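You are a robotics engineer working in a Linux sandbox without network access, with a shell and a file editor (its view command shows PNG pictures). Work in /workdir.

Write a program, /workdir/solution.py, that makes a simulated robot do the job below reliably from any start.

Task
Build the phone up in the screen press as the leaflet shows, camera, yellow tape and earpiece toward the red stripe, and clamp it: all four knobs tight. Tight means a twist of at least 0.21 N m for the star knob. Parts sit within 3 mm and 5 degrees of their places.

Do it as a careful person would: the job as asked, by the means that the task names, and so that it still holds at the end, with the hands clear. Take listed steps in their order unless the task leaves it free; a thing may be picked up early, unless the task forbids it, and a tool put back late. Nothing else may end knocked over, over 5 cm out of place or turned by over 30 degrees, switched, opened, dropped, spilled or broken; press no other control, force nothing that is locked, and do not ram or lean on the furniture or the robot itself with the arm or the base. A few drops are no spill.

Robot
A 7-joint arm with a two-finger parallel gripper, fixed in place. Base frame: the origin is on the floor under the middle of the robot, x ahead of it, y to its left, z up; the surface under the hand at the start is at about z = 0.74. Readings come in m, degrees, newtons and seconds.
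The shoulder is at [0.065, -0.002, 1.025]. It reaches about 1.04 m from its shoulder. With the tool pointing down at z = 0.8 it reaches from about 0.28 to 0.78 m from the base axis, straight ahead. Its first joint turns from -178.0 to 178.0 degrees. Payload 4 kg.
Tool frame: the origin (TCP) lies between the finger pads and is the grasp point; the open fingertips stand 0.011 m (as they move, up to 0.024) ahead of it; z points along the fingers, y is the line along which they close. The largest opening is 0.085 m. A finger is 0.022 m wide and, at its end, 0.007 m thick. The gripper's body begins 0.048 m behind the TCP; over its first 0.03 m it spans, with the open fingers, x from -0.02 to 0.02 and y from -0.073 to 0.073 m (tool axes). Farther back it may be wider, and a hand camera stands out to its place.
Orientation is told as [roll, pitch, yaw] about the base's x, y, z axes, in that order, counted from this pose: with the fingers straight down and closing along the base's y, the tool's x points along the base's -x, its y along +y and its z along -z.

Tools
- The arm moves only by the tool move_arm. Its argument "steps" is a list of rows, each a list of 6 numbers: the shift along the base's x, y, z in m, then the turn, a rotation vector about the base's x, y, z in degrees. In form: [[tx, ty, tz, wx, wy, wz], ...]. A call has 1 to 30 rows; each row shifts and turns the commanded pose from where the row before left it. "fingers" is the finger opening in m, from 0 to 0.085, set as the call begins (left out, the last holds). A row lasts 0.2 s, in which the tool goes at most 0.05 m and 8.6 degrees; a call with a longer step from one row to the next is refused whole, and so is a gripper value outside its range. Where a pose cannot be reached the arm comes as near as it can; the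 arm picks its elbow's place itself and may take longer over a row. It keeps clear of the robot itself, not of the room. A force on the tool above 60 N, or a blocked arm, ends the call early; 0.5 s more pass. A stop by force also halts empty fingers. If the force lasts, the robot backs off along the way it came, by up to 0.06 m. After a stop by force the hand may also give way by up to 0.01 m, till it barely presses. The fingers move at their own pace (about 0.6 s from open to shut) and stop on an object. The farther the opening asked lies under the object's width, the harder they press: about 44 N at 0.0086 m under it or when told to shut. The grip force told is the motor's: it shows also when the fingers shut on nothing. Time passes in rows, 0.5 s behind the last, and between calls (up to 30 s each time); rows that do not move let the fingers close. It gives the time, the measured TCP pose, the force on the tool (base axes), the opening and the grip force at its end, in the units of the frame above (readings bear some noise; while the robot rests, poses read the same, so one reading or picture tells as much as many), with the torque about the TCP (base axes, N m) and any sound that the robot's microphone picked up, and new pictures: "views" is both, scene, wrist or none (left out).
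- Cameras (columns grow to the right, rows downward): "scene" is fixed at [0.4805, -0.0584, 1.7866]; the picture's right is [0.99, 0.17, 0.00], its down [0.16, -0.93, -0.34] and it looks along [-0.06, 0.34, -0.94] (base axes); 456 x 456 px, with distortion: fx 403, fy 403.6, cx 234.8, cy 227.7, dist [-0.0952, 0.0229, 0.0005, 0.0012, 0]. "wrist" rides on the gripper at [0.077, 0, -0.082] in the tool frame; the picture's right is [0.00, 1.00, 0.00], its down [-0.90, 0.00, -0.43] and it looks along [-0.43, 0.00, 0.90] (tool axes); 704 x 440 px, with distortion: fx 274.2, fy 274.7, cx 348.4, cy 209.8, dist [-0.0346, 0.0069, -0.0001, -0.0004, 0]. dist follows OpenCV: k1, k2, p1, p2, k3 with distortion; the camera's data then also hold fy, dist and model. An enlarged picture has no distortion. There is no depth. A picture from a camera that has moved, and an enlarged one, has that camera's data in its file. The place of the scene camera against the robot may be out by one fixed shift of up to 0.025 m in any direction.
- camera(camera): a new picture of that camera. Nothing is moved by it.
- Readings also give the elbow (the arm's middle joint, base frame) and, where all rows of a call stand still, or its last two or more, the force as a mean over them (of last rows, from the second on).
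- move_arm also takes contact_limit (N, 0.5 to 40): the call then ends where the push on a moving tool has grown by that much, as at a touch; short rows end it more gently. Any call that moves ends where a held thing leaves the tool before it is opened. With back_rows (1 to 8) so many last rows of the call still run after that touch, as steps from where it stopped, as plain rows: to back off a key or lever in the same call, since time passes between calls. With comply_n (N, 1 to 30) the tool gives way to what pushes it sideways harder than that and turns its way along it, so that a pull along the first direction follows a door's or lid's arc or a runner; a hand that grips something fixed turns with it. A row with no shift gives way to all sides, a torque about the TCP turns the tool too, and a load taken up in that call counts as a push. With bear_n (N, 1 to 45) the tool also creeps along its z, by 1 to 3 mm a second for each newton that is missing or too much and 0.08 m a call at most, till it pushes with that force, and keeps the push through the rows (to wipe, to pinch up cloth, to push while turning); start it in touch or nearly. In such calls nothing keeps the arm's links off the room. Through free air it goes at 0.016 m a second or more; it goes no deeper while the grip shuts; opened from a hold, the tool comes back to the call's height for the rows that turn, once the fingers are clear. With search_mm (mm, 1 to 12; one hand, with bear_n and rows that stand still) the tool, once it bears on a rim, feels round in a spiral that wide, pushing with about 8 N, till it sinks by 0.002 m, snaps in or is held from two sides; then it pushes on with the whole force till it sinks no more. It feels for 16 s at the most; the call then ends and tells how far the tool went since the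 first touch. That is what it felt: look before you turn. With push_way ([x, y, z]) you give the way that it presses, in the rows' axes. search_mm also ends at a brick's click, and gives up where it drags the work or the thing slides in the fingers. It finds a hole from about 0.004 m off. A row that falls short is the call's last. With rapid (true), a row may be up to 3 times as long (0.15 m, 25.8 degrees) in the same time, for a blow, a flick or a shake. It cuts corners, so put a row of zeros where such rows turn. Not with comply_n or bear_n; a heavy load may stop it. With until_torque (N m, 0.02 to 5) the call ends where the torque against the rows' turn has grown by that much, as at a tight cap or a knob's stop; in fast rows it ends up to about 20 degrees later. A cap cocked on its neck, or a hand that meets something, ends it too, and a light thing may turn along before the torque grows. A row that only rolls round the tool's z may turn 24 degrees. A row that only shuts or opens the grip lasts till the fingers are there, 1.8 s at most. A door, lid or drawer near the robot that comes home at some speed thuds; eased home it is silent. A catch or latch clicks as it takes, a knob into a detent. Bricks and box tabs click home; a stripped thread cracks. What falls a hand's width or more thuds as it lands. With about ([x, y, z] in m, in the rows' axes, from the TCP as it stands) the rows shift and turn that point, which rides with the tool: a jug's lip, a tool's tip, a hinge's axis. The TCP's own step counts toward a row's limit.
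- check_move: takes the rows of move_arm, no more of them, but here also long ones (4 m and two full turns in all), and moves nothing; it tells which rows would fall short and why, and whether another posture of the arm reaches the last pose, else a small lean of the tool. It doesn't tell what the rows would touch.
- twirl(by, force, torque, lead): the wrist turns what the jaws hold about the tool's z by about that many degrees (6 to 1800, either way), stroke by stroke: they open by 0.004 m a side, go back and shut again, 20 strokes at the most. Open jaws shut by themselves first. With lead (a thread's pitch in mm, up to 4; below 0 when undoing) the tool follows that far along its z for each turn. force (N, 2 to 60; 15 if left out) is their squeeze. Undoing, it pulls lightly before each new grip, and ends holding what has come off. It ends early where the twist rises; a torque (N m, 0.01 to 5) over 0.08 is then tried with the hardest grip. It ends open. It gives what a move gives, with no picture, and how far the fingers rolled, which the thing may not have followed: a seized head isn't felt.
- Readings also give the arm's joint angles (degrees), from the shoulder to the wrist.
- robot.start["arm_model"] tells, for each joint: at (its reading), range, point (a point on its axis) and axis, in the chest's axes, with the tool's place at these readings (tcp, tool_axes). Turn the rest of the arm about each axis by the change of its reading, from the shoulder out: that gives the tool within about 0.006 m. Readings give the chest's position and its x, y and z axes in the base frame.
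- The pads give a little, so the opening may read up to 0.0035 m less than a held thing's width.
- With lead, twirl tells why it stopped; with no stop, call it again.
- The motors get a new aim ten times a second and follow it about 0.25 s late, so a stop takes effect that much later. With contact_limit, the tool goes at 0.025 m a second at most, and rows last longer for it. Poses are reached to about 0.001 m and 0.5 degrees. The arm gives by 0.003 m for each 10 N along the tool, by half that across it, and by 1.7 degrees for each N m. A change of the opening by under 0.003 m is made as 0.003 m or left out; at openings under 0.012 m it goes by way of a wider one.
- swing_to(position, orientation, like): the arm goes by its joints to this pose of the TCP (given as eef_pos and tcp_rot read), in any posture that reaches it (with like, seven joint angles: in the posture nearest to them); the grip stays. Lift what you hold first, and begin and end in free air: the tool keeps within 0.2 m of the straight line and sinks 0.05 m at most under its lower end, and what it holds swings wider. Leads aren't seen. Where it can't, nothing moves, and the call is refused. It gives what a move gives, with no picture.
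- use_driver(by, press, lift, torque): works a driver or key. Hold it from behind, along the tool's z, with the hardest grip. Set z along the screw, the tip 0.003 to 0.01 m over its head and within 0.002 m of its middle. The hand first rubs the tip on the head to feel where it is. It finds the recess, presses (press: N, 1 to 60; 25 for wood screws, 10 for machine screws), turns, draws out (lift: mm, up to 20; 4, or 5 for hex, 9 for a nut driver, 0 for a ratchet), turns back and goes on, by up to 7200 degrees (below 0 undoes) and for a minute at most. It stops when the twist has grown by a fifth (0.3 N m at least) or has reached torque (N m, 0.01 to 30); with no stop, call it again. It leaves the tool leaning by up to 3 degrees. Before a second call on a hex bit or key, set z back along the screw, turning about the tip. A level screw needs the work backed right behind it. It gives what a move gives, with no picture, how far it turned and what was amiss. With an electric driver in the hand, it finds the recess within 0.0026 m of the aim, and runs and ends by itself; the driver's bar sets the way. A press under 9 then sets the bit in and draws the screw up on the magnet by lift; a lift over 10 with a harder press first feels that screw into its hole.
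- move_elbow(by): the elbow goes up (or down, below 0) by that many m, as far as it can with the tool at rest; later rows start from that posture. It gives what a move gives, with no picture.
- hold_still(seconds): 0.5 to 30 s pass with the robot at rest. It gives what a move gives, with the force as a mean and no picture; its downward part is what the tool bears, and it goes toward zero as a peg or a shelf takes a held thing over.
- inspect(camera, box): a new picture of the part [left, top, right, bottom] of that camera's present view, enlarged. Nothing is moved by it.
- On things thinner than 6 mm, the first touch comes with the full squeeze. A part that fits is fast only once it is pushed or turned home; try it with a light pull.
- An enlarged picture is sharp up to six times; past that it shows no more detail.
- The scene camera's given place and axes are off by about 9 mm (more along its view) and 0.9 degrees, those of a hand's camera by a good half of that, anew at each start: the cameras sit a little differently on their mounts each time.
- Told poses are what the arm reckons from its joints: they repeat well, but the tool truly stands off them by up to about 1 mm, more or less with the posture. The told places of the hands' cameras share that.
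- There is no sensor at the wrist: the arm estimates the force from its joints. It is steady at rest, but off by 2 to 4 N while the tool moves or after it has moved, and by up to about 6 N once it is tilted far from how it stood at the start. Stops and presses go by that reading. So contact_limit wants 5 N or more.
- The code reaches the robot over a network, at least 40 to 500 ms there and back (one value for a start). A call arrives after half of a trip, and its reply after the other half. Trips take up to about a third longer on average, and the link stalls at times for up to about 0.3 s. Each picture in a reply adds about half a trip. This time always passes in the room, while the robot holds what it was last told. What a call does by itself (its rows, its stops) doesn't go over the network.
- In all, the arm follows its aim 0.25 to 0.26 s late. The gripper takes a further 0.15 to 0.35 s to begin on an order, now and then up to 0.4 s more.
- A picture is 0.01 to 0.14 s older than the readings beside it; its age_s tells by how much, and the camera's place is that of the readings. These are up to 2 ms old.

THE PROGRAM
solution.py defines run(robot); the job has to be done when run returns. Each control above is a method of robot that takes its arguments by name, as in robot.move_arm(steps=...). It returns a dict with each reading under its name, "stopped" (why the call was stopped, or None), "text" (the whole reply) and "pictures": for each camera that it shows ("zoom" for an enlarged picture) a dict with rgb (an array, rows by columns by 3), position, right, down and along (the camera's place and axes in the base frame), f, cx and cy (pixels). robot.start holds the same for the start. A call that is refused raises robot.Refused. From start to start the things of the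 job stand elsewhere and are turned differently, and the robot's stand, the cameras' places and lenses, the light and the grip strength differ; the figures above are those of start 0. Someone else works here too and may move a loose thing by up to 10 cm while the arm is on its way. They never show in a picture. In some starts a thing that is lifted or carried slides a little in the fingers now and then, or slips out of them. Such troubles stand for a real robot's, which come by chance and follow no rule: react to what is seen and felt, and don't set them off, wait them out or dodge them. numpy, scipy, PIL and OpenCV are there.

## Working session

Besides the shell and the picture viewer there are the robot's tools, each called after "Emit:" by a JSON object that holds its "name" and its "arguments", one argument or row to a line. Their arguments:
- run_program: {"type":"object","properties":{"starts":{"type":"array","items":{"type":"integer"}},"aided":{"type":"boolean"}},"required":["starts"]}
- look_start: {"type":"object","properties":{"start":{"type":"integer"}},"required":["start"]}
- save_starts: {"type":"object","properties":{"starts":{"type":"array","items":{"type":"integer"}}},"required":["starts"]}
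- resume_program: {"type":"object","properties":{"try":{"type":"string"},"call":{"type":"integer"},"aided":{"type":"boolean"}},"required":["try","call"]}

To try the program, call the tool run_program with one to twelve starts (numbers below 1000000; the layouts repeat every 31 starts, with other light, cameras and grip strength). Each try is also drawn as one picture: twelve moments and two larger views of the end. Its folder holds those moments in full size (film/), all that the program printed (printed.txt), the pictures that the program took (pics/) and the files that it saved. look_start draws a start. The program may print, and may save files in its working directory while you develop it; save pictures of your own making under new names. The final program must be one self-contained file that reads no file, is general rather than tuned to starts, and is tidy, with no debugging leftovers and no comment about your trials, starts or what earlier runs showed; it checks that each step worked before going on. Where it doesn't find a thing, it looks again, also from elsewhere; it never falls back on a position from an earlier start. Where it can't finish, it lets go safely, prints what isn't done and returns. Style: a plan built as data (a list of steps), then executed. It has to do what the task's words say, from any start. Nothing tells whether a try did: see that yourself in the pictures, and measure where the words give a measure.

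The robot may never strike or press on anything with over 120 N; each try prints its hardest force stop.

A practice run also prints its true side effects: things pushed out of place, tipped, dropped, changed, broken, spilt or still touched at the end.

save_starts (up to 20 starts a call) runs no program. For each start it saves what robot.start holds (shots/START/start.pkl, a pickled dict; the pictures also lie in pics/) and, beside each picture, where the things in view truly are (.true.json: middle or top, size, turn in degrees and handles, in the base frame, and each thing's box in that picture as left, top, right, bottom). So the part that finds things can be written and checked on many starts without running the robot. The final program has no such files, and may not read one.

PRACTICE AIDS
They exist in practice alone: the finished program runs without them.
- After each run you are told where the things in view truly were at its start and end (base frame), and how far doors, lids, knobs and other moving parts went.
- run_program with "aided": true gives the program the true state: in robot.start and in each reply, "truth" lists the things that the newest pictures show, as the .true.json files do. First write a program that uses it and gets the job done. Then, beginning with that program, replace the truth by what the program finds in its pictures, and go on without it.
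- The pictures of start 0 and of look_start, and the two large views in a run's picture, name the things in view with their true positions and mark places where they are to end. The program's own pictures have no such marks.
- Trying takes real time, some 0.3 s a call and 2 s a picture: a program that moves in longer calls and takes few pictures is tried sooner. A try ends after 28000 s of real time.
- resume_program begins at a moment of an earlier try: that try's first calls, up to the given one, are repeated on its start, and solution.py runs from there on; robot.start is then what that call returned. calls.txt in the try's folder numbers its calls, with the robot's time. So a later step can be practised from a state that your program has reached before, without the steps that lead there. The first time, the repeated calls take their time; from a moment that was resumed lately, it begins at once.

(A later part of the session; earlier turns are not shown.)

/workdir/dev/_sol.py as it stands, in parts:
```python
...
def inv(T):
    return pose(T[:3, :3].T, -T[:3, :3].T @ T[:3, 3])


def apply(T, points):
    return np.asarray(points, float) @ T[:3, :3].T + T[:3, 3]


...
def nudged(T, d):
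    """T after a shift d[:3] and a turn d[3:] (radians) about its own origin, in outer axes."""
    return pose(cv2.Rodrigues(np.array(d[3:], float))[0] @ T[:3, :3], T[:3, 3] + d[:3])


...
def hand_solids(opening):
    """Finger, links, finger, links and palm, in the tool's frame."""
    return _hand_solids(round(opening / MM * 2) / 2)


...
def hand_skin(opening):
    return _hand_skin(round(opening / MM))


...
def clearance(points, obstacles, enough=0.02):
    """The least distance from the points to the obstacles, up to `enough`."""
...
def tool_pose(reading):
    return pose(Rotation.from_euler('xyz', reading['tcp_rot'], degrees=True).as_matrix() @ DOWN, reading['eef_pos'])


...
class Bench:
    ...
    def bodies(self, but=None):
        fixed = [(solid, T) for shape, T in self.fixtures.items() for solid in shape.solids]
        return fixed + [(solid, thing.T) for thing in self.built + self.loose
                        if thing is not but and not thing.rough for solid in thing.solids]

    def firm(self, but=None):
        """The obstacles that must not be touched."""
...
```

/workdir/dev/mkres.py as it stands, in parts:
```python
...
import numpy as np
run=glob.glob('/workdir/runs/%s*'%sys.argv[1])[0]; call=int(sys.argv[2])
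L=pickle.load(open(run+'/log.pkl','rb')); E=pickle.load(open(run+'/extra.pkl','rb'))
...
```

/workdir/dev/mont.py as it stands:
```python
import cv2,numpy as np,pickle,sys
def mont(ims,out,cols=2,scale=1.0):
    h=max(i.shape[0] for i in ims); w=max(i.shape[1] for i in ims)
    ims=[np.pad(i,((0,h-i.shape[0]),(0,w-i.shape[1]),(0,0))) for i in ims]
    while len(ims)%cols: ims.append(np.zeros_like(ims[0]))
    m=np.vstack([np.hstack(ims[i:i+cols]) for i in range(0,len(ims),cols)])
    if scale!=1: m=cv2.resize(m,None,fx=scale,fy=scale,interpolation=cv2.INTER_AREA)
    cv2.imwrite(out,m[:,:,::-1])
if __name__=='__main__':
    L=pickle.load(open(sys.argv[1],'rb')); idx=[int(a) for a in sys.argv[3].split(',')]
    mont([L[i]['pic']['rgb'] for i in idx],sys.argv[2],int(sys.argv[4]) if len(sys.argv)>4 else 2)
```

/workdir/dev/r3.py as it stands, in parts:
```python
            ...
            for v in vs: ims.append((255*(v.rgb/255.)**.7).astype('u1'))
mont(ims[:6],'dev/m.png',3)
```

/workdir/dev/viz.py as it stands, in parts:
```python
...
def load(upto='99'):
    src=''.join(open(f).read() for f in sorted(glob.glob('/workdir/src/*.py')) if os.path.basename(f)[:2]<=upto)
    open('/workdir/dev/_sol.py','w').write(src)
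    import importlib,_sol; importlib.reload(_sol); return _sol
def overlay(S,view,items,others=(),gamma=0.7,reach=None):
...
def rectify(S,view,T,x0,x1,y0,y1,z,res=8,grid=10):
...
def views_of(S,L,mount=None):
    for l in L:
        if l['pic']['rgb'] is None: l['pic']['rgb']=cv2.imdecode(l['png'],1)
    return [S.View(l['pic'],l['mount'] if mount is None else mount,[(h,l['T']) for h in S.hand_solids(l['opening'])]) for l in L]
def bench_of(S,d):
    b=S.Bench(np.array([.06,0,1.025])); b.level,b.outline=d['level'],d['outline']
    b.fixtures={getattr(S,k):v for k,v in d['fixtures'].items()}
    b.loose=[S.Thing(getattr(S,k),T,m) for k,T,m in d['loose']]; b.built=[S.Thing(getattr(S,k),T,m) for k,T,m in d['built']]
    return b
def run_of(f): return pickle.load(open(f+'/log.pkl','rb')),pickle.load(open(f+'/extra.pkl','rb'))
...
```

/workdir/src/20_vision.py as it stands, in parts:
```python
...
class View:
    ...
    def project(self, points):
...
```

```bash
cd /workdir; cat > dev/rd.py <<'E'
import pickle,sys,glob,numpy as np
np.set_printoptions(suppress=True,precision=1,linewidth=200)
E=pickle.load(open(glob.glob('/workdir/runs/%s*'%sys.argv[1])[0]+'/extra.pkl','rb'))
for c,n,k,o in E['reads']:
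    if int(sys.argv[2])<=c<=int(sys.argv[3]) and n not in('camera','inspect'):
        st=np.array(k.get('steps',[[0]*6])).sum(0)*[1e3,1e3,1e3,1,1,1]
        print(c,n[:8],st if n=='move_arm' else k.get('position',''),{a:b for a,b in k.items() if a in('fingers','contact_limit','bear_n')} or '',np.array(o['eef_pos'])*1e3,o['tcp_rot'],'F',o['wrist_force'],'op %.1f'%(o['opening']*1e3),np.array(o['joint angles']).round().astype(int),(o.get('stopped') or '')[:50])
E
python3 dev/rd.py 031_start5 249 256; echo; python3 dev/rd.py 031_start5 447 451; echo; python3 dev/rd.py 031_start9 990 998; echo; python3 dev/rd.py 031_start9 1081 1088
cat > dev/r5.py <<'E'
import sys; sys.path.insert(0,'dev')
from viz import *
S=load('89'); np.set_printoptions(suppress=True,precision=2,linewidth=170); ims=[]
for a in sys.argv[1:]:
    r,k=a.split(':'); k=int(k); L,E=run_of(glob.glob('runs/%s*'%r)[0]); l=L[k]; v=views_of(S,[l])[0]; b=bench_of(S,l['bench'])
    items=[(getattr(S,l['held'][0]),l['T']@l['held'][1])] if l['held'] else []
    im=overlay(S,v,items,b.bodies()); cv2.putText(im,'%s %s #%d'%(a,l['tag'],l['call']),(5,18),0,.6,(255,255,0),2); ims.append(im)
mont(ims,'dev/m.png',3)
E
python3 dev/r5.py 031_start6:270 031_start6:271 031_start8:305 031_start8:306 031_start8:183 031_start8:185
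```

```text
249 move_arm [0. 0. 0. 0. 0. 0.] {'fingers': 0.033} [424.4  96.2 825.5] [0.1, 0.0, 174.8] F [-1.3, 2.0, -1.2] op 33.1 [ 15  28   0 117   0  34 -20] 
250 move_arm [0. 0. 0. 0. 0. 0.]  [424.4  96.2 825.5] [0.1, 0.0, 174.8] F [-1.4, 2.0, -1.2] op 33.1 [ 15  28   0 117   0  34 -20] 
251 swing_to [0.4308850686266705, 0.09573823514006612, 0.8104147741468052]  [430.6  95.8 810.8] [0.1, -0.2, -30.2] F [-1.6, 0.0, 0.3] op 33.1 [ 12  31  -3 117   3  32 133] 
252 hold_sti   [430.5  95.9 810.9] [0.1, -0.2, -30.2] F [-1.6, 0.0, 0.3] op 33.1 [ 12  31  -3 117   3  32 133] 
254 move_arm [  0.1   0.  -25.    0.   -0.   -0.5] {'contact_limit': 10} [430.9  95.6 785.2] [0.0, -0.1, -30.7] F [-1.3, 1.5, 0.4] op 33.1 [ 12  34  -2 118   3  28 132] 
255 move_arm [ -0.   0. -10.  -0.   0.   0.] {'contact_limit': 8} [431.1  95.8 778.2] [0.0, -0.1, -30.7] F [-1.9, 0.7, -0.1] op 33.1 [ 12  35  -3 118   3  26 132] stopped in row 6: the force on the tool changed by
256 move_arm [-0.1 -0.  32.2  0.   0.1  0.1]  [430.7  95.8 810.3] [0.0, -0.1, -30.7] F [-1.7, 2.4, -1.6] op 33.1 [ 12  31  -3 117   4  32 132] 

447 hold_sti   [431.1  95.6 810.3] [-0.2, 0.1, 149.7] F [-1.9, 0.0, -0.7] op 33.1 [ 14  31  -1 117   1  32 -45] 
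449 move_arm [ -0.1   0.2 -25.   -0.    0.    0. ] {'contact_limit': 10} [431.   95.6 785.6] [-0.1, 0.1, 149.7] F [-1.1, 0.8, 0.9] op 33.1 [ 14  34  -1 118   1  28 -45] 
450 move_arm [ -0.  -0. -10.  -0.  -0.  -0.] {'contact_limit': 8} [431.2  96.5 778.3] [-0.5, 0.2, 149.7] F [-2.2, 0.6, 1.4] op 33.1 [ 14  35  -1 119   0  26 -45] stopped in row 6: the force on the tool changed by
451 move_arm [-0.3 -0.5 32.1 -0.3  0.4  0.2]  [430.8  96.1 810.4] [-0.1, -0.1, 149.7] F [-1.5, 0.9, -0.9] op 33.1 [ 14  31  -1 117   0  32 -45] 

990 swing_to [0.5082008329494518, 0.15404426668111987, 0.8091447263891618]  [508.4 154.1 809.7] [-0.2, -0.1, 118.2] F [0.5, -1.8, -0.2] op 42.0 [ 20  39   1  99  -1  42 -80] 
991 hold_sti   [508.4 154.2 809.6] [-0.2, -0.1, 118.2] F [0.5, -1.8, -0.2] op 42.0 [ 20  39   1  99  -1  42 -80] 
993 move_arm [ -0.3   0.1 -25.    0.    0.   -0.3] {'contact_limit': 10} [507.6 153.9 783.9] [-0.2, -0.1, 117.7] F [1.3, -1.7, -0.8] op 42.0 [ 20  41   1 100  -2  38 -80] 
994 move_arm [ -0.   0. -10.  -0.  -0.  -0.] {'contact_limit': 8} [508.2 154.2 777.1] [-0.6, 0.0, 117.7] F [-0.1, -1.6, 4.5] op 42.0 [ 20  42   1 101  -2  36 -80] 
995 move_arm [ 0. -0. 35. -0. -0. -0.]  [507.7 154.1 809.6] [-0.3, 0.0, 117.7] F [-0.1, -0.7, -0.3] op 42.0 [ 20  39   2 100  -2  42 -80] 
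996 swing_to [0.5077, 0.1541, 0.8396]  [507.8 154.1 840.1] [-0.3, 0.0, 117.7] F [0.9, -1.2, -0.7] op 42.0 [ 20  36   2  98  -2  46 -80] 
997 swing_to [0.8620367181854739, 0.3603556249731599, 0.8430272163717603]  [861.6 360.5 842.3] [-13.5, 32.4, 179.9] F [-0.7, -0.9, -2.4] op 42.0 [ 24  70  -1  33   1  42 -21] 
998 swing_to [0.8620367181854739, 0.3603556249731599, 0.8130272163717602]  [862.1 360.2 812.9] [-13.5, 32.4, 179.9] F [-1.6, -1.3, -1.7] op 42.0 [ 24  72  -1  34   1  39 -21] 

1081 swing_to [0.5081830441163336, 0.15386267142580756, 0.8091448343552818]  [507.9 154.1 809. ] [0.0, -0.1, -61.9] F [0.2, -1.1, -0.5] op 41.7 [18 39 -1 99  1 42 98] 
1082 hold_sti   [508.2 154.3 809.5] [0.0, -0.1, -61.9] F [0.2, -1.1, -0.5] op 41.7 [18 39 -1 99  1 42 98] 
1084 move_arm [  0.2  -0.1 -25.    0.   -0.   -0.2] {'contact_limit': 10} [508.  154.3 784.1] [0.0, -0.1, -62.4] F [1.0, -0.9, -0.4] op 41.7 [ 18  42  -1 100   1  38  97] 
1085 move_arm [ -0.   0. -10.   0.  -0.  -0.] {'contact_limit': 8} [508.5 153.7 777. ] [0.4, -0.1, -62.4] F [-0.4, -2.2, 5.1] op 41.7 [ 18  42  -1 101   2  37  98] 
1086 move_arm [ 0. -0. 35.  0. -0. -0.]  [508.  153.4 809.8] [0.1, -0.1, -62.5] F [0.3, -1.1, -0.4] op 41.7 [18 39 -2 99  2 42 97] 
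1087 swing_to [0.5090141219334473, 0.15134508954558476, 0.8257524590517878]  [508.4 151.8 825.8] [0.0, -0.1, -61.0] F [0.8, -1.5, -0.9] op 41.7 [17 37 -2 99  2 44 98] 
1088 hold_sti   [508.6 151.9 825.9] [0.0, -0.1, -61.0] F [0.8, -1.6, -1.0] op 41.7 [17 37 -2 98  2 44 98] 
```

View /workdir/dev/m.png

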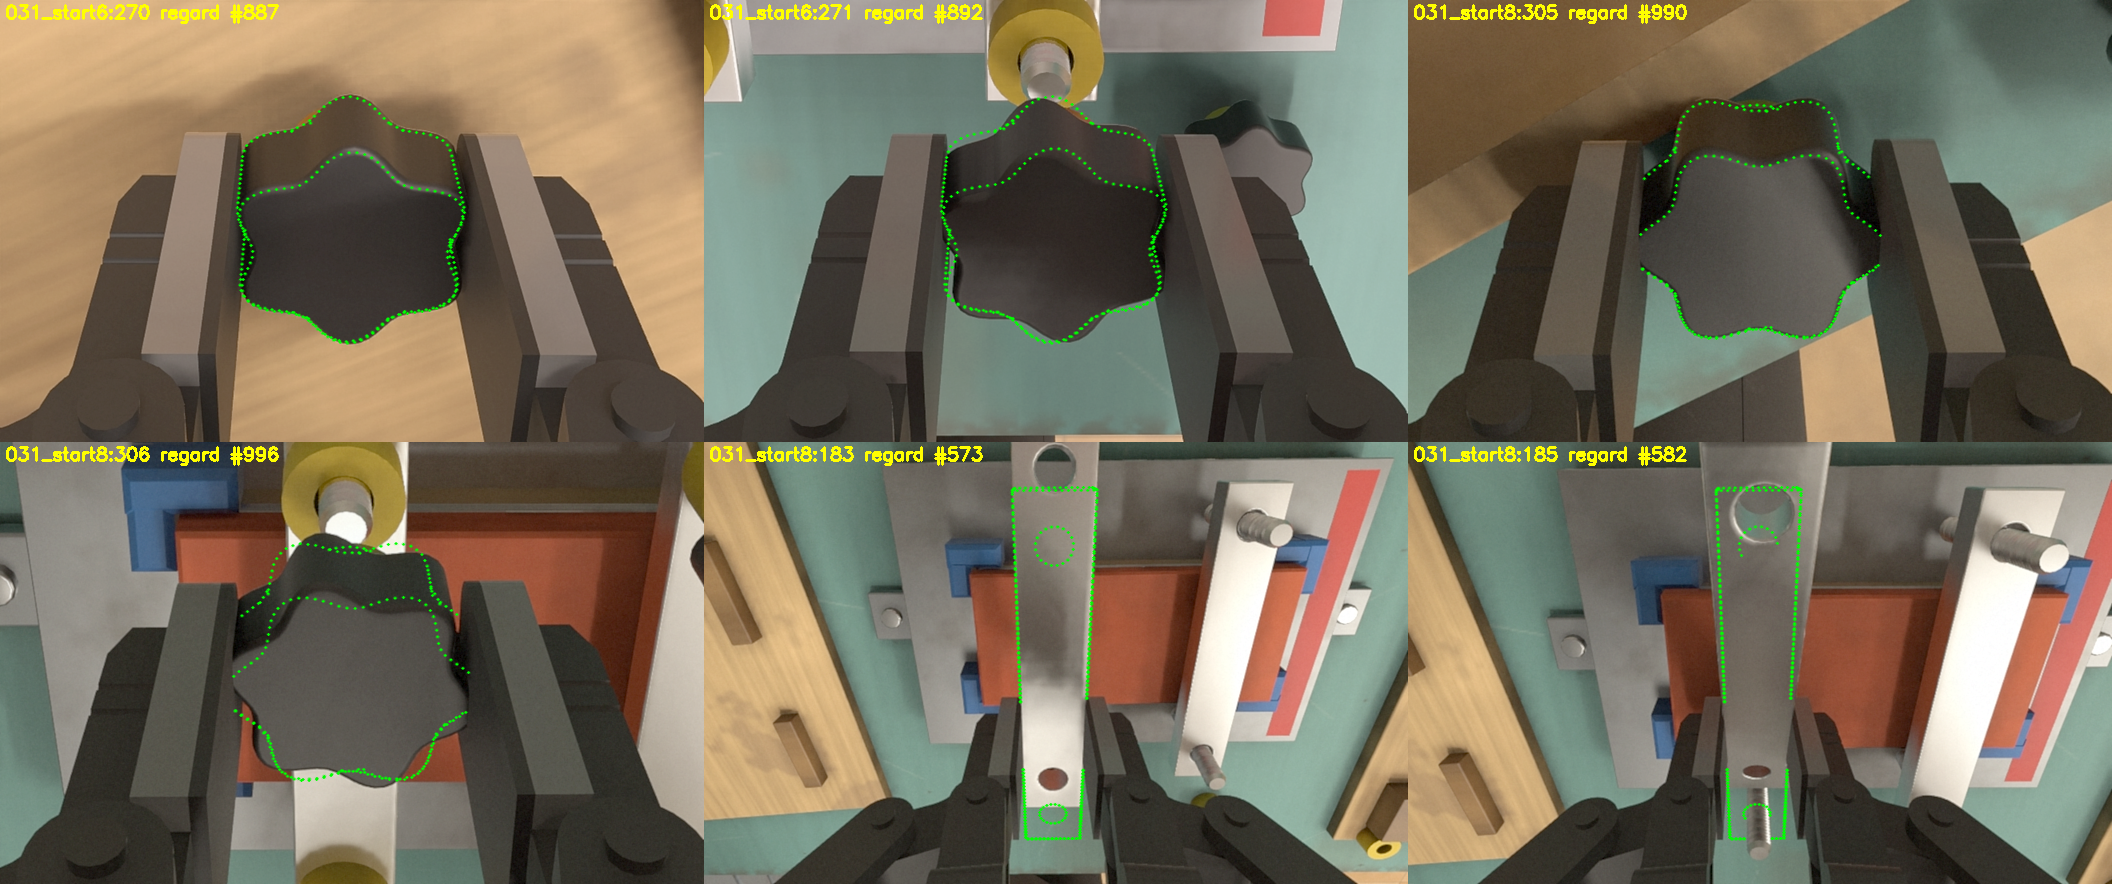

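```bash
cd /workdir; grep -v '^$' runs/031_start8/printed.txt | sed -n '/examine_flat #5[0-9][0-9]/,/put_back/p' | cut -c1-150 | head -40; python3 dev/rd.py 031_start8 524 545 | cut -c1-170;  python3 dev/r5.py 031_start8:165 031_start8:166 031_start8:167 031_start8:169 031_start8:171 031_start8:177
```

```text
 examine_flat #517 p164 BAR False [590.  225.8 756.5] yaw 142.5 tilt 0.0 0.13
 examine_flat #545 p174 BAR True [612.6 239.7 756.5] yaw 134.9 tilt 0.0 0.61
 choose #545 p174 w20+12 0>0 seat
 regard #556 p176 0.55 [ 3.93 -0.03  0.01  0.   -0.   -0.1 ]
 pick #557 p176 op 20.2 grip 29
 regard #561 p177 SLID 0.57 [ 1.93  0.11  0.86  0.02  1.29 -0.07]
 sight #562 p178 0.87 [ 0.18 -0.32 -0.12] [-0.  0. -0.]
 settle #565 p178 0.53
 regard #566 p179 0.61 [ 4.55 -0.02 -0.15  0.   -0.18 -0.01]
 sight #567 p180 0.89 [ 0.04  0.23 -0.1 ] [-0.   0.  -0.1]
 settle #569 p180 0.42
 regard #570 p181 0.63 [ 0.18  0.01 -0.    0.    0.    0.01]
 sight #571 p182 0.92 [ 0.13 -0.02 -0.05] [-0. -0. -0.]
 settle #572 p182 0.27
 regard #573 p183 0.63 [ 0.01  0.   -0.   -0.    0.   -0.01]
 sight #574 p184 0.93 [ 0.12 -0.01 -0.09] [ 0.  0. -0.]
 lower #578 p184 short 26.2 lag [-0.3   0.    2.76] F [0.1 0.8 4.1]
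   #579 move_arm {'bear_n': 10, 'search_mm': 3} -> stopped in row 3: it sank and bears again, or is held from two sides; the commanded pose is now the
 lower #581 p184 short 3.1 lag [0.5 0.9 2.6] F [-1.5 -0.1  5. ]
clamp bars: the part does not sit in the fingers as it should
 let_go #587 [233.1  53.4  -2.4] yaw -179.5 tilt 1.1 F [0.  1.2 0.3]
 put_back #590 p185 
 examine_flat #597 p188 BAR True [592.8 219.5 756.5] yaw 135.1 tilt 0.0 0.95
 choose #597 p188 w20+12 0>0 seat
 regard #608 p190 0.81 [-0.76 -0.03  0.    0.    0.   -0.13]
 pick #609 p190 op 20.2 grip 29
 regard #613 p191 0.95 [0.88 0.04 0.   0.   0.02 0.04]
 sight #614 p192 0.96 [-0.06 -0.31 -0.16] [-0.   0.  -0.1]
 settle #615 p192 0.36
 regard #616 p193 0.95 [-0.03 -0.06  0.    0.    0.03  0.02]
 sight #617 p194 0.96 [ 0.12  0.06 -0.1 ] [-0.   0.  -0.1]
 settle #618 p194 0.20
 regard #619 p195 0.95 [ 0.02  0.    0.    0.    0.04 -0.  ]
 sight #620 p196 0.96 [ 0.25 -0.04 -0.05] [-0.   0.  -0.1]
 lower #631 p196 short 1.3 lag [ 0.56 -0.14  0.99] F [-0.4  1.3  0.1]
 regard #633 p197 0.97 [-0.14  0.02  0.    0.    0.02 -0.07]
 let_go #633 [-31.5   0.3  24.6] yaw 0.2 tilt 0.1 F [-0.5  1.3  0.2]
 sight #638 p198 0.95 [ 0.1  -0.13 -0.2 ] [-0.  0. -0.]
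 sight #642 p200 0.95 [-0.02  0.03  0.05] [-0.  0.  0.]
 measure #643 p201 0.96 high 0.3 [ 0.14  0.67 -0.05] [-0.1  1.1  0.1]
524 swing_to [0.36586828124672655, 0.4211449927812879, 1.0404434237342273]  [ 366.   421.4 1040.5] [-0.1, -0.2, -35.9] F [0.0, -0.3, -0.1] op 25.9 [55 30  2 67 -1 83 91] 
525 hold_sti   [ 366.1  421.4 1040.4] [-0.1, -0.1, -36.0] F [-0.1, -0.4, -0.2] op 25.9 [55 30  2 67 -1 83 91] 
527 swing_to [0.22090878712961315, 0.49500554417979514, 1.0404434237342275]  [ 220.7  494.9 1040.9] [0.1, -0.3, -18.0] F [0.1, 0.8, -0.1] op 25.9 [71 30 -2 68  1 83 89] 
528 hold_sti   [ 220.9  494.9 1040.8] [0.1, -0.1, -18.1] F [0.3, 0.7, -0.3] op 25.9 [71 30 -2 68  1 83 89] 
530 swing_to [0.06021995005464052, 0.5204561557063153, 1.0404434237342275]  [  59.8  520.2 1040.3] [-0.1, -0.2, 0.3] F [-0.1, 0.7, 0.2] op 25.9 [90 30  1 68  0 83 91] 
531 hold_sti   [  60.1  520.2 1040.4] [-0.1, -0.1, 0.2] F [0.1, 0.7, 0.2] op 25.9 [90 30  1 68  0 83 91] 
533 swing_to [0.5802199500546404, 0.0004561557063152965, 1.0404434237342275]  [ 580.4   -0.  1040.2] [0.0, 0.1, -90.1] F [-0.6, 2.9, -0.1] op 25.9 [-1 30 -1 68  0 82 90] 
534 hold_sti   [ 580.3    0.4 1040.2] [0.0, 0.1, -90.1] F [-0.5, 2.9, 0.1] op 25.9 [ 0 30 -1 68  0 82 90] 
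536 swing_to [0.5547693385281203, -0.16023268136865734, 1.0404434237342275]  [ 554.5 -160.3 1040.4] [0.0, 0.0, -108.0] F [0.4, 2.6, -1.1] op 25.9 [-18  30   0  68   0  83
537 hold_sti   [ 554.5 -160.2 1040.4] [0.0, -0.1, -107.9] F [0.6, 2.8, -1.0] op 25.9 [-18  30   0  68   0  83  90] 
539 swing_to [0.6002511334476286, 0.23790691200537228, 0.877451471879627]  [600.3 237.5 877.4] [-0.1, -0.1, -97.5] F [-0.9, 1.2, 0.9] op 25.9 [24 46  0 68  0 66 59] 
540 hold_sti   [600.2 237.4 877.9] [-0.1, 0.0, -97.6] F [-1.0, 1.3, 0.7] op 25.9 [24 46  0 68  0 66 59] 
543 swing_to [0.6201221428316176, 0.23601556130710177, 0.850305485216313]  [620.  236.5 850.4] [-0.1, -0.1, 123.6] F [0.5, 0.9, -0.8] op 25.9 [ 23  50   1  65  -1  65 -79
544 hold_sti   [620.1 236.4 850.4] [-0.1, -0.1, 123.6] F [0.5, 0.9, -0.9] op 25.9 [ 23  50   1  65  -1  65 -79] 
```

View /workdir/dev/m.png

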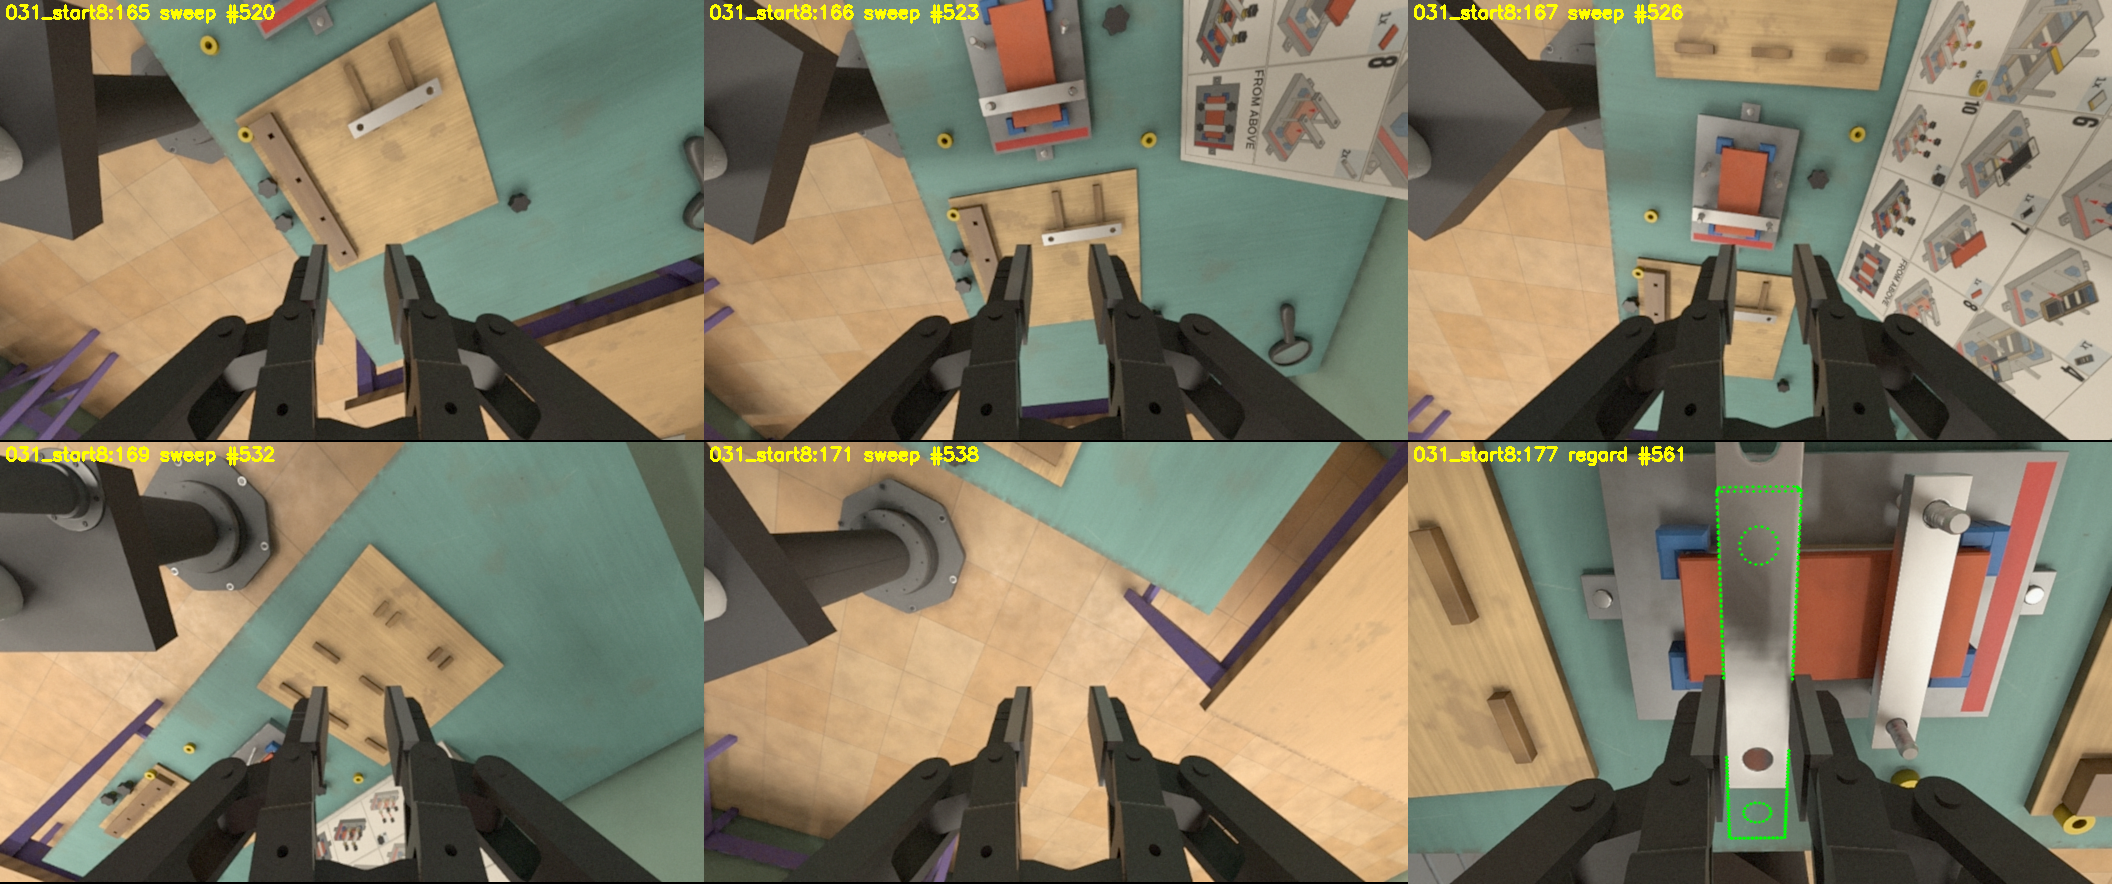

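```bash
cd /workdir; cat > dev/r6.py <<'E'
import sys; sys.path.insert(0,'dev')
from viz import *
S=load('89'); ims=[]
for a in sys.argv[1:]:
    r,k=a.split(':'); k=int(k); L,E=run_of(glob.glob('runs/%s*'%r)[0]); l=L[k]; v=views_of(S,[l])[0]; b=bench_of(S,l['bench'])
    im=np.ascontiguousarray((255*(v.rgb/255.)**.7).astype('u1'))
    for solid,T in b.bodies():
        px=v.project(S.apply(T,solid.points))
        if np.abs(px).max()<6000: cv2.polylines(im,[cv2.convexHull(np.int32(px))],True,(0,255,0),1)
    cv2.putText(im,'%s %s #%d'%(a,l['tag'],l['call']),(5,18),0,.6,(255,255,0),2); ims.append(im)
mont(ims,'dev/m.png',3)
E
python3 dev/r6.py 031_start5:64 031_start5:65 031_start5:67 031_start9:294 031_start9:295 031_start9:297
```

```text
(no output)
```

View /workdir/dev/m.png

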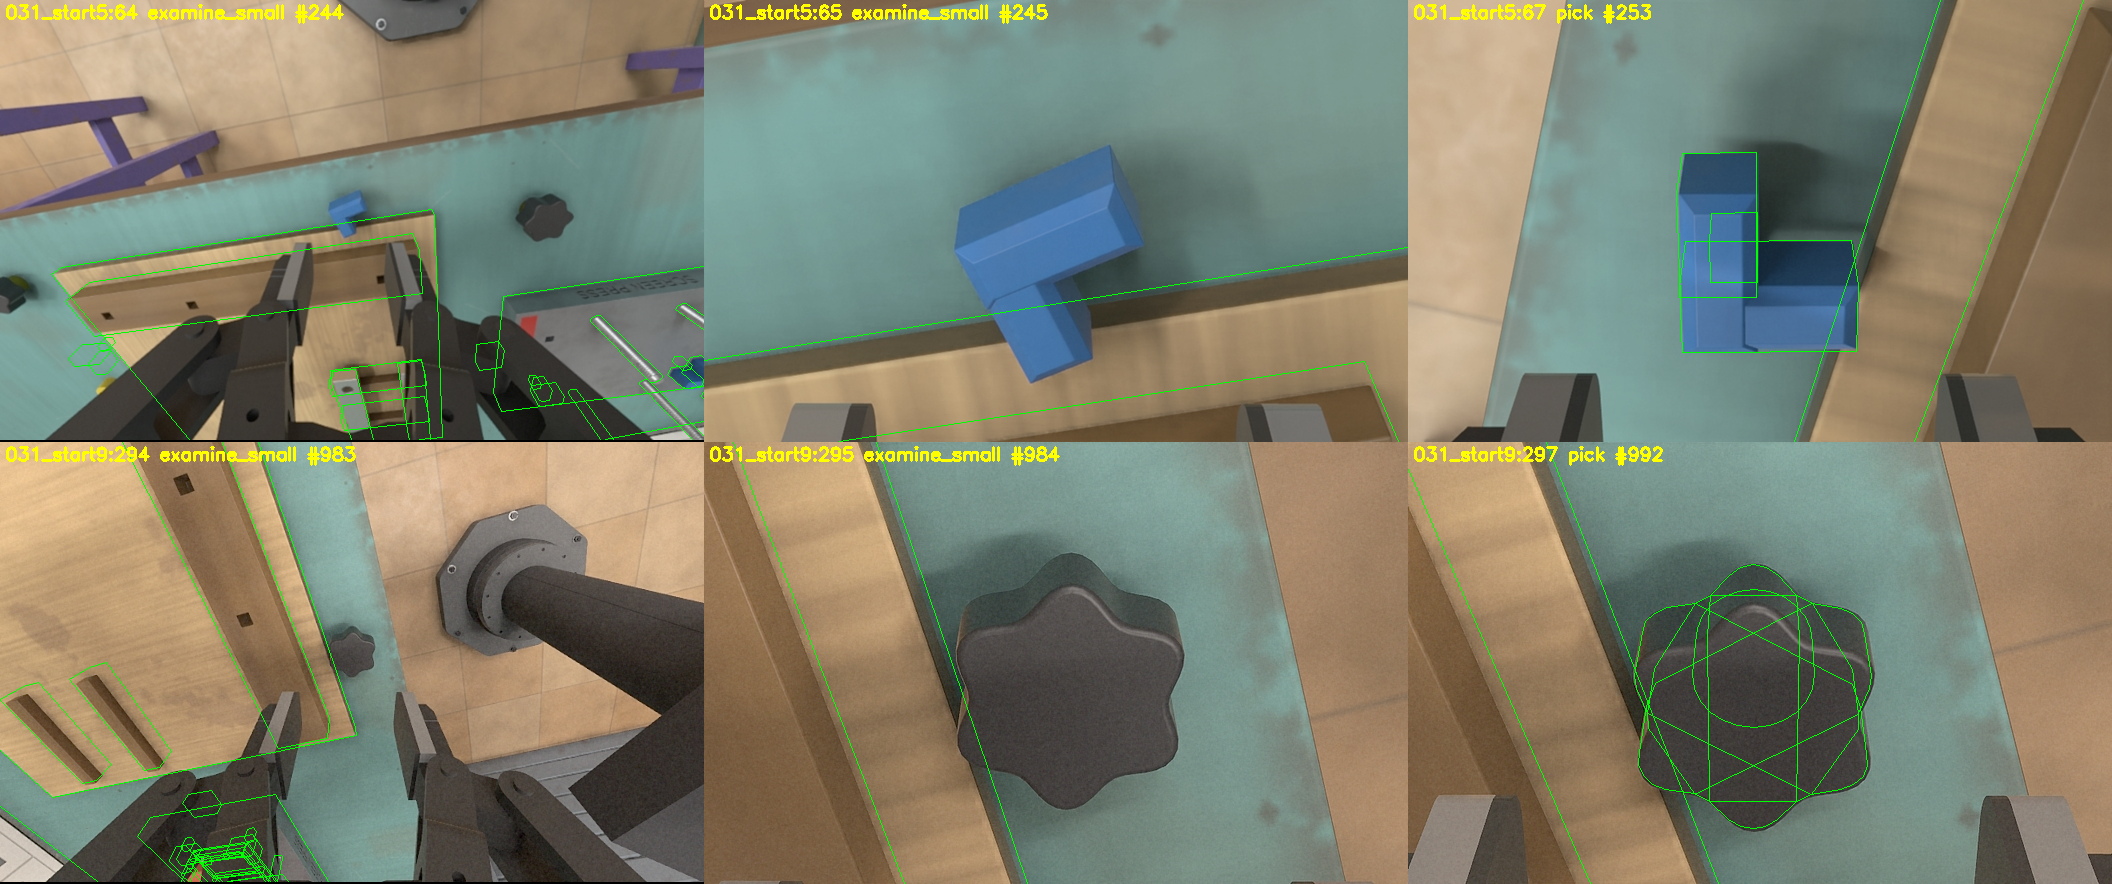

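```bash
cd /workdir; cat > dev/r7.py <<'E'
import sys; sys.path.insert(0,'dev')
from viz import *
S=load('89'); np.set_printoptions(suppress=True,precision=1,linewidth=170); ims=[]
for r,k,call in (('031_start5',67,255),('031_start5',111,450),('031_start9',297,994),('031_start9',321,1085)):
    L,E=run_of('runs/'+r); b=bench_of(S,L[k]['bench']); R=b.fixtures[S.RACK]
    o=[x for x in E['reads'] if x[0]==call][0][3]; T=S.nudged(S.tool_pose(o),E['offset'])
    hs=S.hand_solids(o['opening'])
    for f in (0,2): print(r,call,(S.apply(S.inv(R)@T,hs[f].points)*1e3)[[0,1,2,3]].tolist().__repr__()[:0],(S.apply(S.inv(R)@T,hs[f].points)*1e3)[:4].ravel())
    print('clear',S.clearance(S.apply(T,S.hand_skin(o['opening'])),b.firm())*1e3,'level',b.level)
L,E=run_of('runs/031_start9'); b=bench_of(S,L[297]['bench']); R=b.fixtures[S.RACK]
for k in (294,295,296,297):
    v=views_of(S,[L[k]])[0]
    for z in (8,21)[:1 if k>294 else 2]: ims.append(rectify(S,v,R,20,150,-160,-80,z,res=5))
L,E=run_of('runs/031_start5'); b=bench_of(S,L[64]['bench']); R=b.fixtures[S.RACK]
v=views_of(S,[L[64]])[0]; ims.append(rectify(S,v,R,-150,-20,-160,-80,21,res=5))
mont(ims,'dev/m.png',3)
E
python3 dev/r7.py
```

```text
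031_start5 255  [ -67.2 -165.2   15.1  -88.5 -170.6   15.1  -65.4 -172.4   15.1  -86.7 -177.9   15.1]
031_start5 255  [ -75.3 -133.2   15.1  -96.6 -138.6   15.1  -77.2 -125.9   15.1  -98.5 -131.3   15.1]
clear 2.9205871751294445 level 0.739653848181305
031_start5 450  [ -97.2 -137.9   15.3  -75.9 -132.4   15.4  -99.1 -130.7   15.4  -77.8 -125.1   15.4]
031_start5 450  [ -88.8 -169.9   15.   -67.5 -164.3   15.1  -86.9 -177.1   14.9  -65.6 -171.6   15. ]
clear 2.1144284518334855 level 0.739653848181305
031_start9 994  [ -74.4 -132.    13.8  -53.4 -138.5   13.8  -72.2 -124.8   13.9  -51.2 -131.3   13.9]
031_start9 994  [ -86.7 -172.1   13.4  -65.7 -178.6   13.4  -88.9 -179.3   13.3  -67.9 -185.8   13.3]
clear 1.8354420887069094 level 0.7411081808240554
031_start9 1085  [ -65.1 -178.6   13.3  -86.1 -172.1   13.3  -67.3 -185.8   13.3  -88.3 -179.3   13.2]
031_start9 1085  [ -52.8 -139.    13.6  -73.8 -132.5   13.5  -50.6 -131.8   13.6  -71.6 -125.3   13.6]
clear 2.057230727322522 level 0.7411081808240554
```

View /workdir/dev/m.png

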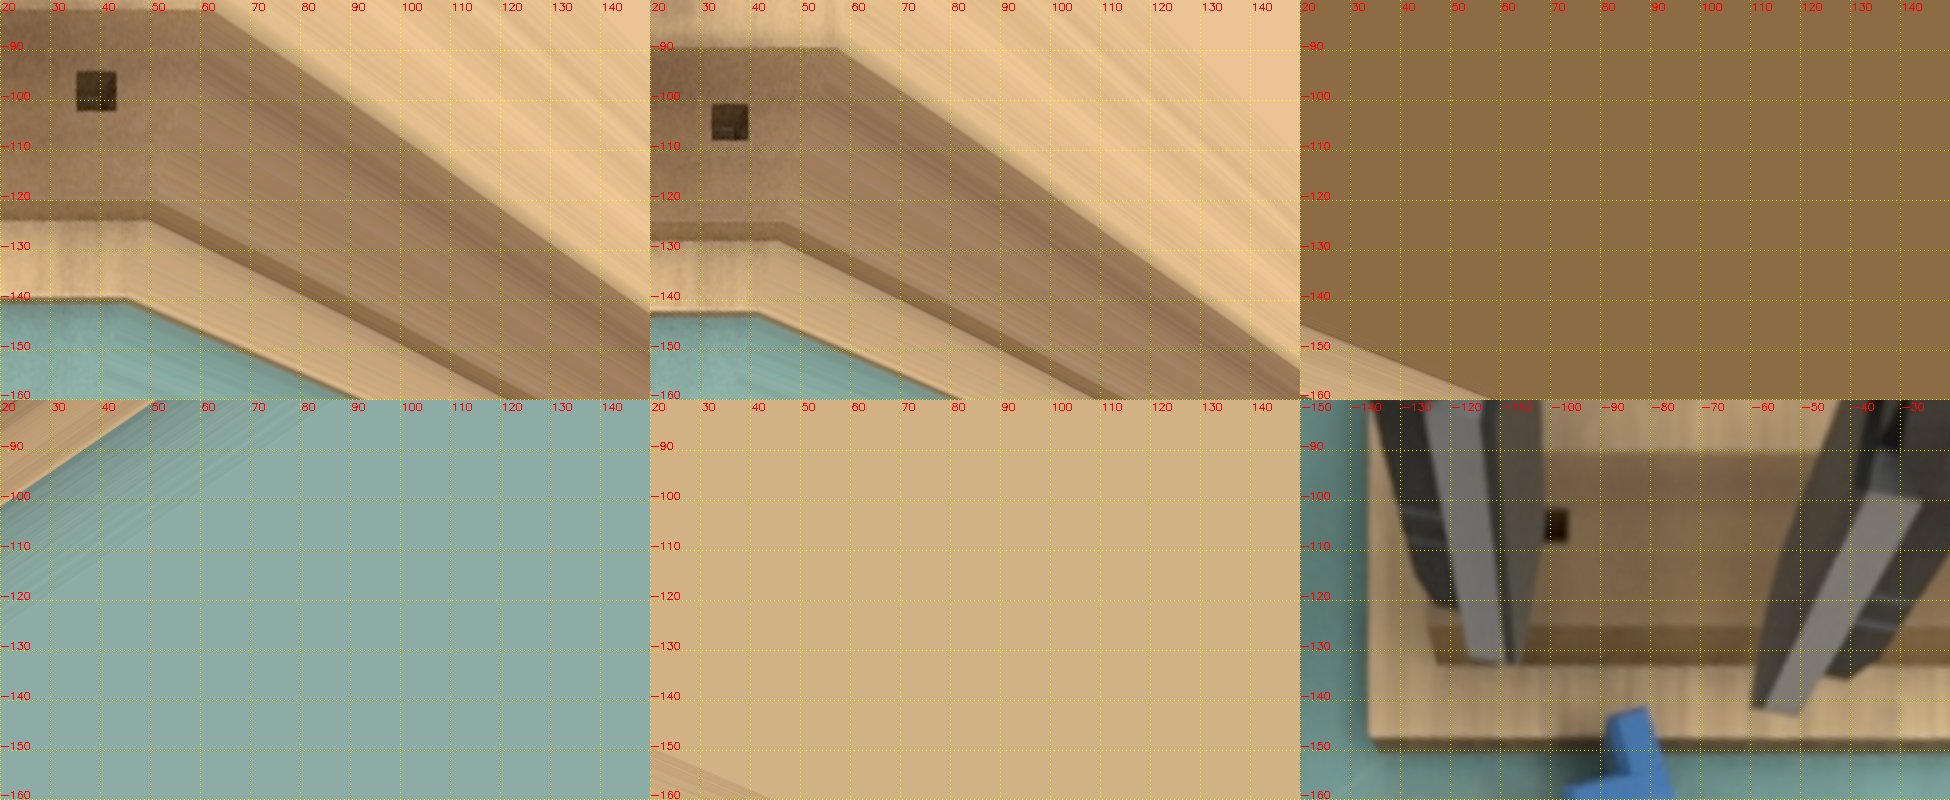

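```bash
cd /workdir; for s in 5 9; do echo "## $s"; grep -v '^$' runs/031_start$s/printed.txt | grep -E 'examine_small|choose' | grep -v 'w[0-9]*+12 0>0 seat' | grep -B1 -A1 -E 'down|False' | cut -c1-130; done; python3 - <<'E'
import sys; sys.path.insert(0,'/workdir/dev')
from viz import *
S=load('89')
for r in sorted(glob.glob('/workdir/runs/031*')):
    L,E=run_of(r); t=[(c,o['t']) for c,n,k,o in E['reads']]
    import re
    txt=open(r+'/printed.txt').read()
    print(r[-8:],[(m.group(1)[:6],dict(t).get(int(m.group(2)))) for m in re.finditer(r'== (.*)\n[^#]*#(\d+)',txt)])
E
```

```text
## 5
 examine_small #49 p16 STOP True [537.8 332.  748.6] yaw 37.1 tilt 42.7
 choose #49 p16 w21+6 29>11 down [586.3  78.  757.2] yaw 124.5 tilt 26.7
 examine_small #79 p22 STOP True [583.9  79.8 756.5] yaw 120.5 tilt 35.4
--
 examine_small #127 p36 STOP True [304.4 264.5 753.2] yaw -160.8 tilt 180.0
 choose #127 p36 w21+12 30>48 down [575.3  80.4 764.9] yaw -16.1 tilt 101.7
 examine_small #158 p42 STOP True [573.5  71.5 763.2] yaw -18.2 tilt 89.8
 choose #158 p42 w21+12 20>25 down [574.9  75.9 760. ] yaw -2.8 tilt 49.8
 examine_small #188 p48 STOP True [575.1  72.7 756.5] yaw -6.3 tilt 35.4
--
 examine_small #248 p66 STOP True [427.6  93.2 749.2] yaw 59.9 tilt 0.0
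 examine_small #259 p68 STOP False [641.8   2.9 757.2] yaw -47.6 tilt 0.0
 examine_small #266 p71 STOP True [669.6  74.6 753.7] yaw -79.9 tilt 90.0
 choose #266 p71 w23+12 50>41 down [586.3  77.9 765.9] yaw 132.8 tilt 52.8
 examine_small #298 p77 STOP True [566.6  77.4 760.4] yaw 30.2 tilt 90.0
 choose #298 p77 w23+12 30>50 down [582.8  86.1 765.8] yaw -157.8 tilt 49.8
 examine_small #327 p83 STOP True [568.8  70.1 760.4] yaw -135.3 tilt 90.0
 choose #327 p83 w23+12 30>51 down [573.7  82.3 765.3] yaw -47.2 tilt 52.8
 examine_small #357 p87 STOP False [579.6  79.8 764.1] yaw 0.0 tilt 0.0
 examine_small #364 p90 STOP True [598.7  80.8 760.4] yaw -160.6 tilt 90.0
 choose #364 p90 w30+12 15>29 down [580.6  74.3 757.4] yaw 41.2 tilt 46.1
 examine_small #393 p96 STOP True [580.9  74.8 756.7] yaw 45.0 tilt 42.7
--
 examine_small #1021 p287 KNOB True [669.8 293.7 753.9] yaw 138.0 tilt 90.0
 choose #1021 p287 w28+12 15>1 down [581.5  70.2 761.1] yaw -172.3 tilt 90.6
 examine_small #1050 p293 KNOB True [584.9  70.8 761.9] yaw -171.4 tilt 90.0
 choose #1050 p293 w28+12 29>48 down [579.9  77.1 749.9] yaw -82.8 tilt 17.6
 examine_small #1082 p299 KNOB True [579.8  75.1 747.7] yaw 36.0 tilt 0.0
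## 9
 choose #152 p47 w21+6 34>15 seat
 examine_small #196 p59 STOP False [666.3 426.2 750.6] yaw 166.4 tilt 0.0
 examine_small #203 p62 STOP True [598.1 486.  747.1] yaw -118.9 tilt 90.0
 choose #203 p62 w21+12 0>8 down [596.7 196.3 757.1] yaw 115.2 tilt 97.5
 examine_small #233 p68 STOP True [598.2 195.2 755.1] yaw -165.8 tilt 90.0
 choose #233 p68 w21+12 45>43 down [597.7 186.5 763.7] yaw -117.7 tilt 21.1
 examine_small #265 p74 STOP True [603.  179.  758.1] yaw -111.4 tilt 42.7
--
 examine_small #912 p276 KNOB True [817.7 396.5 741.1] yaw 40.4 tilt 0.0
 choose #912 p276 w28+12 25>13 down [261.7 539.  750.7] yaw -177.5 tilt 12.3
 examine_small #944 p282 KNOB True [263.3 537.8 749.1] yaw 0.8 tilt 0.0
--
 examine_small #1004 p300 KNOB True [907.1 377.7 741.1] yaw -0.5 tilt 0.0
 choose #1004 p300 w28+12 40>29 down [261.9 540.3 750.6] yaw 134.4 tilt 11.2
 examine_small #1035 p306 KNOB True [263.1 541.1 749.1] yaw 15.2 tilt 0.0Traceback (most recent call last):
  File "<stdin>", line 5, in <module>
KeyError: 't'
```

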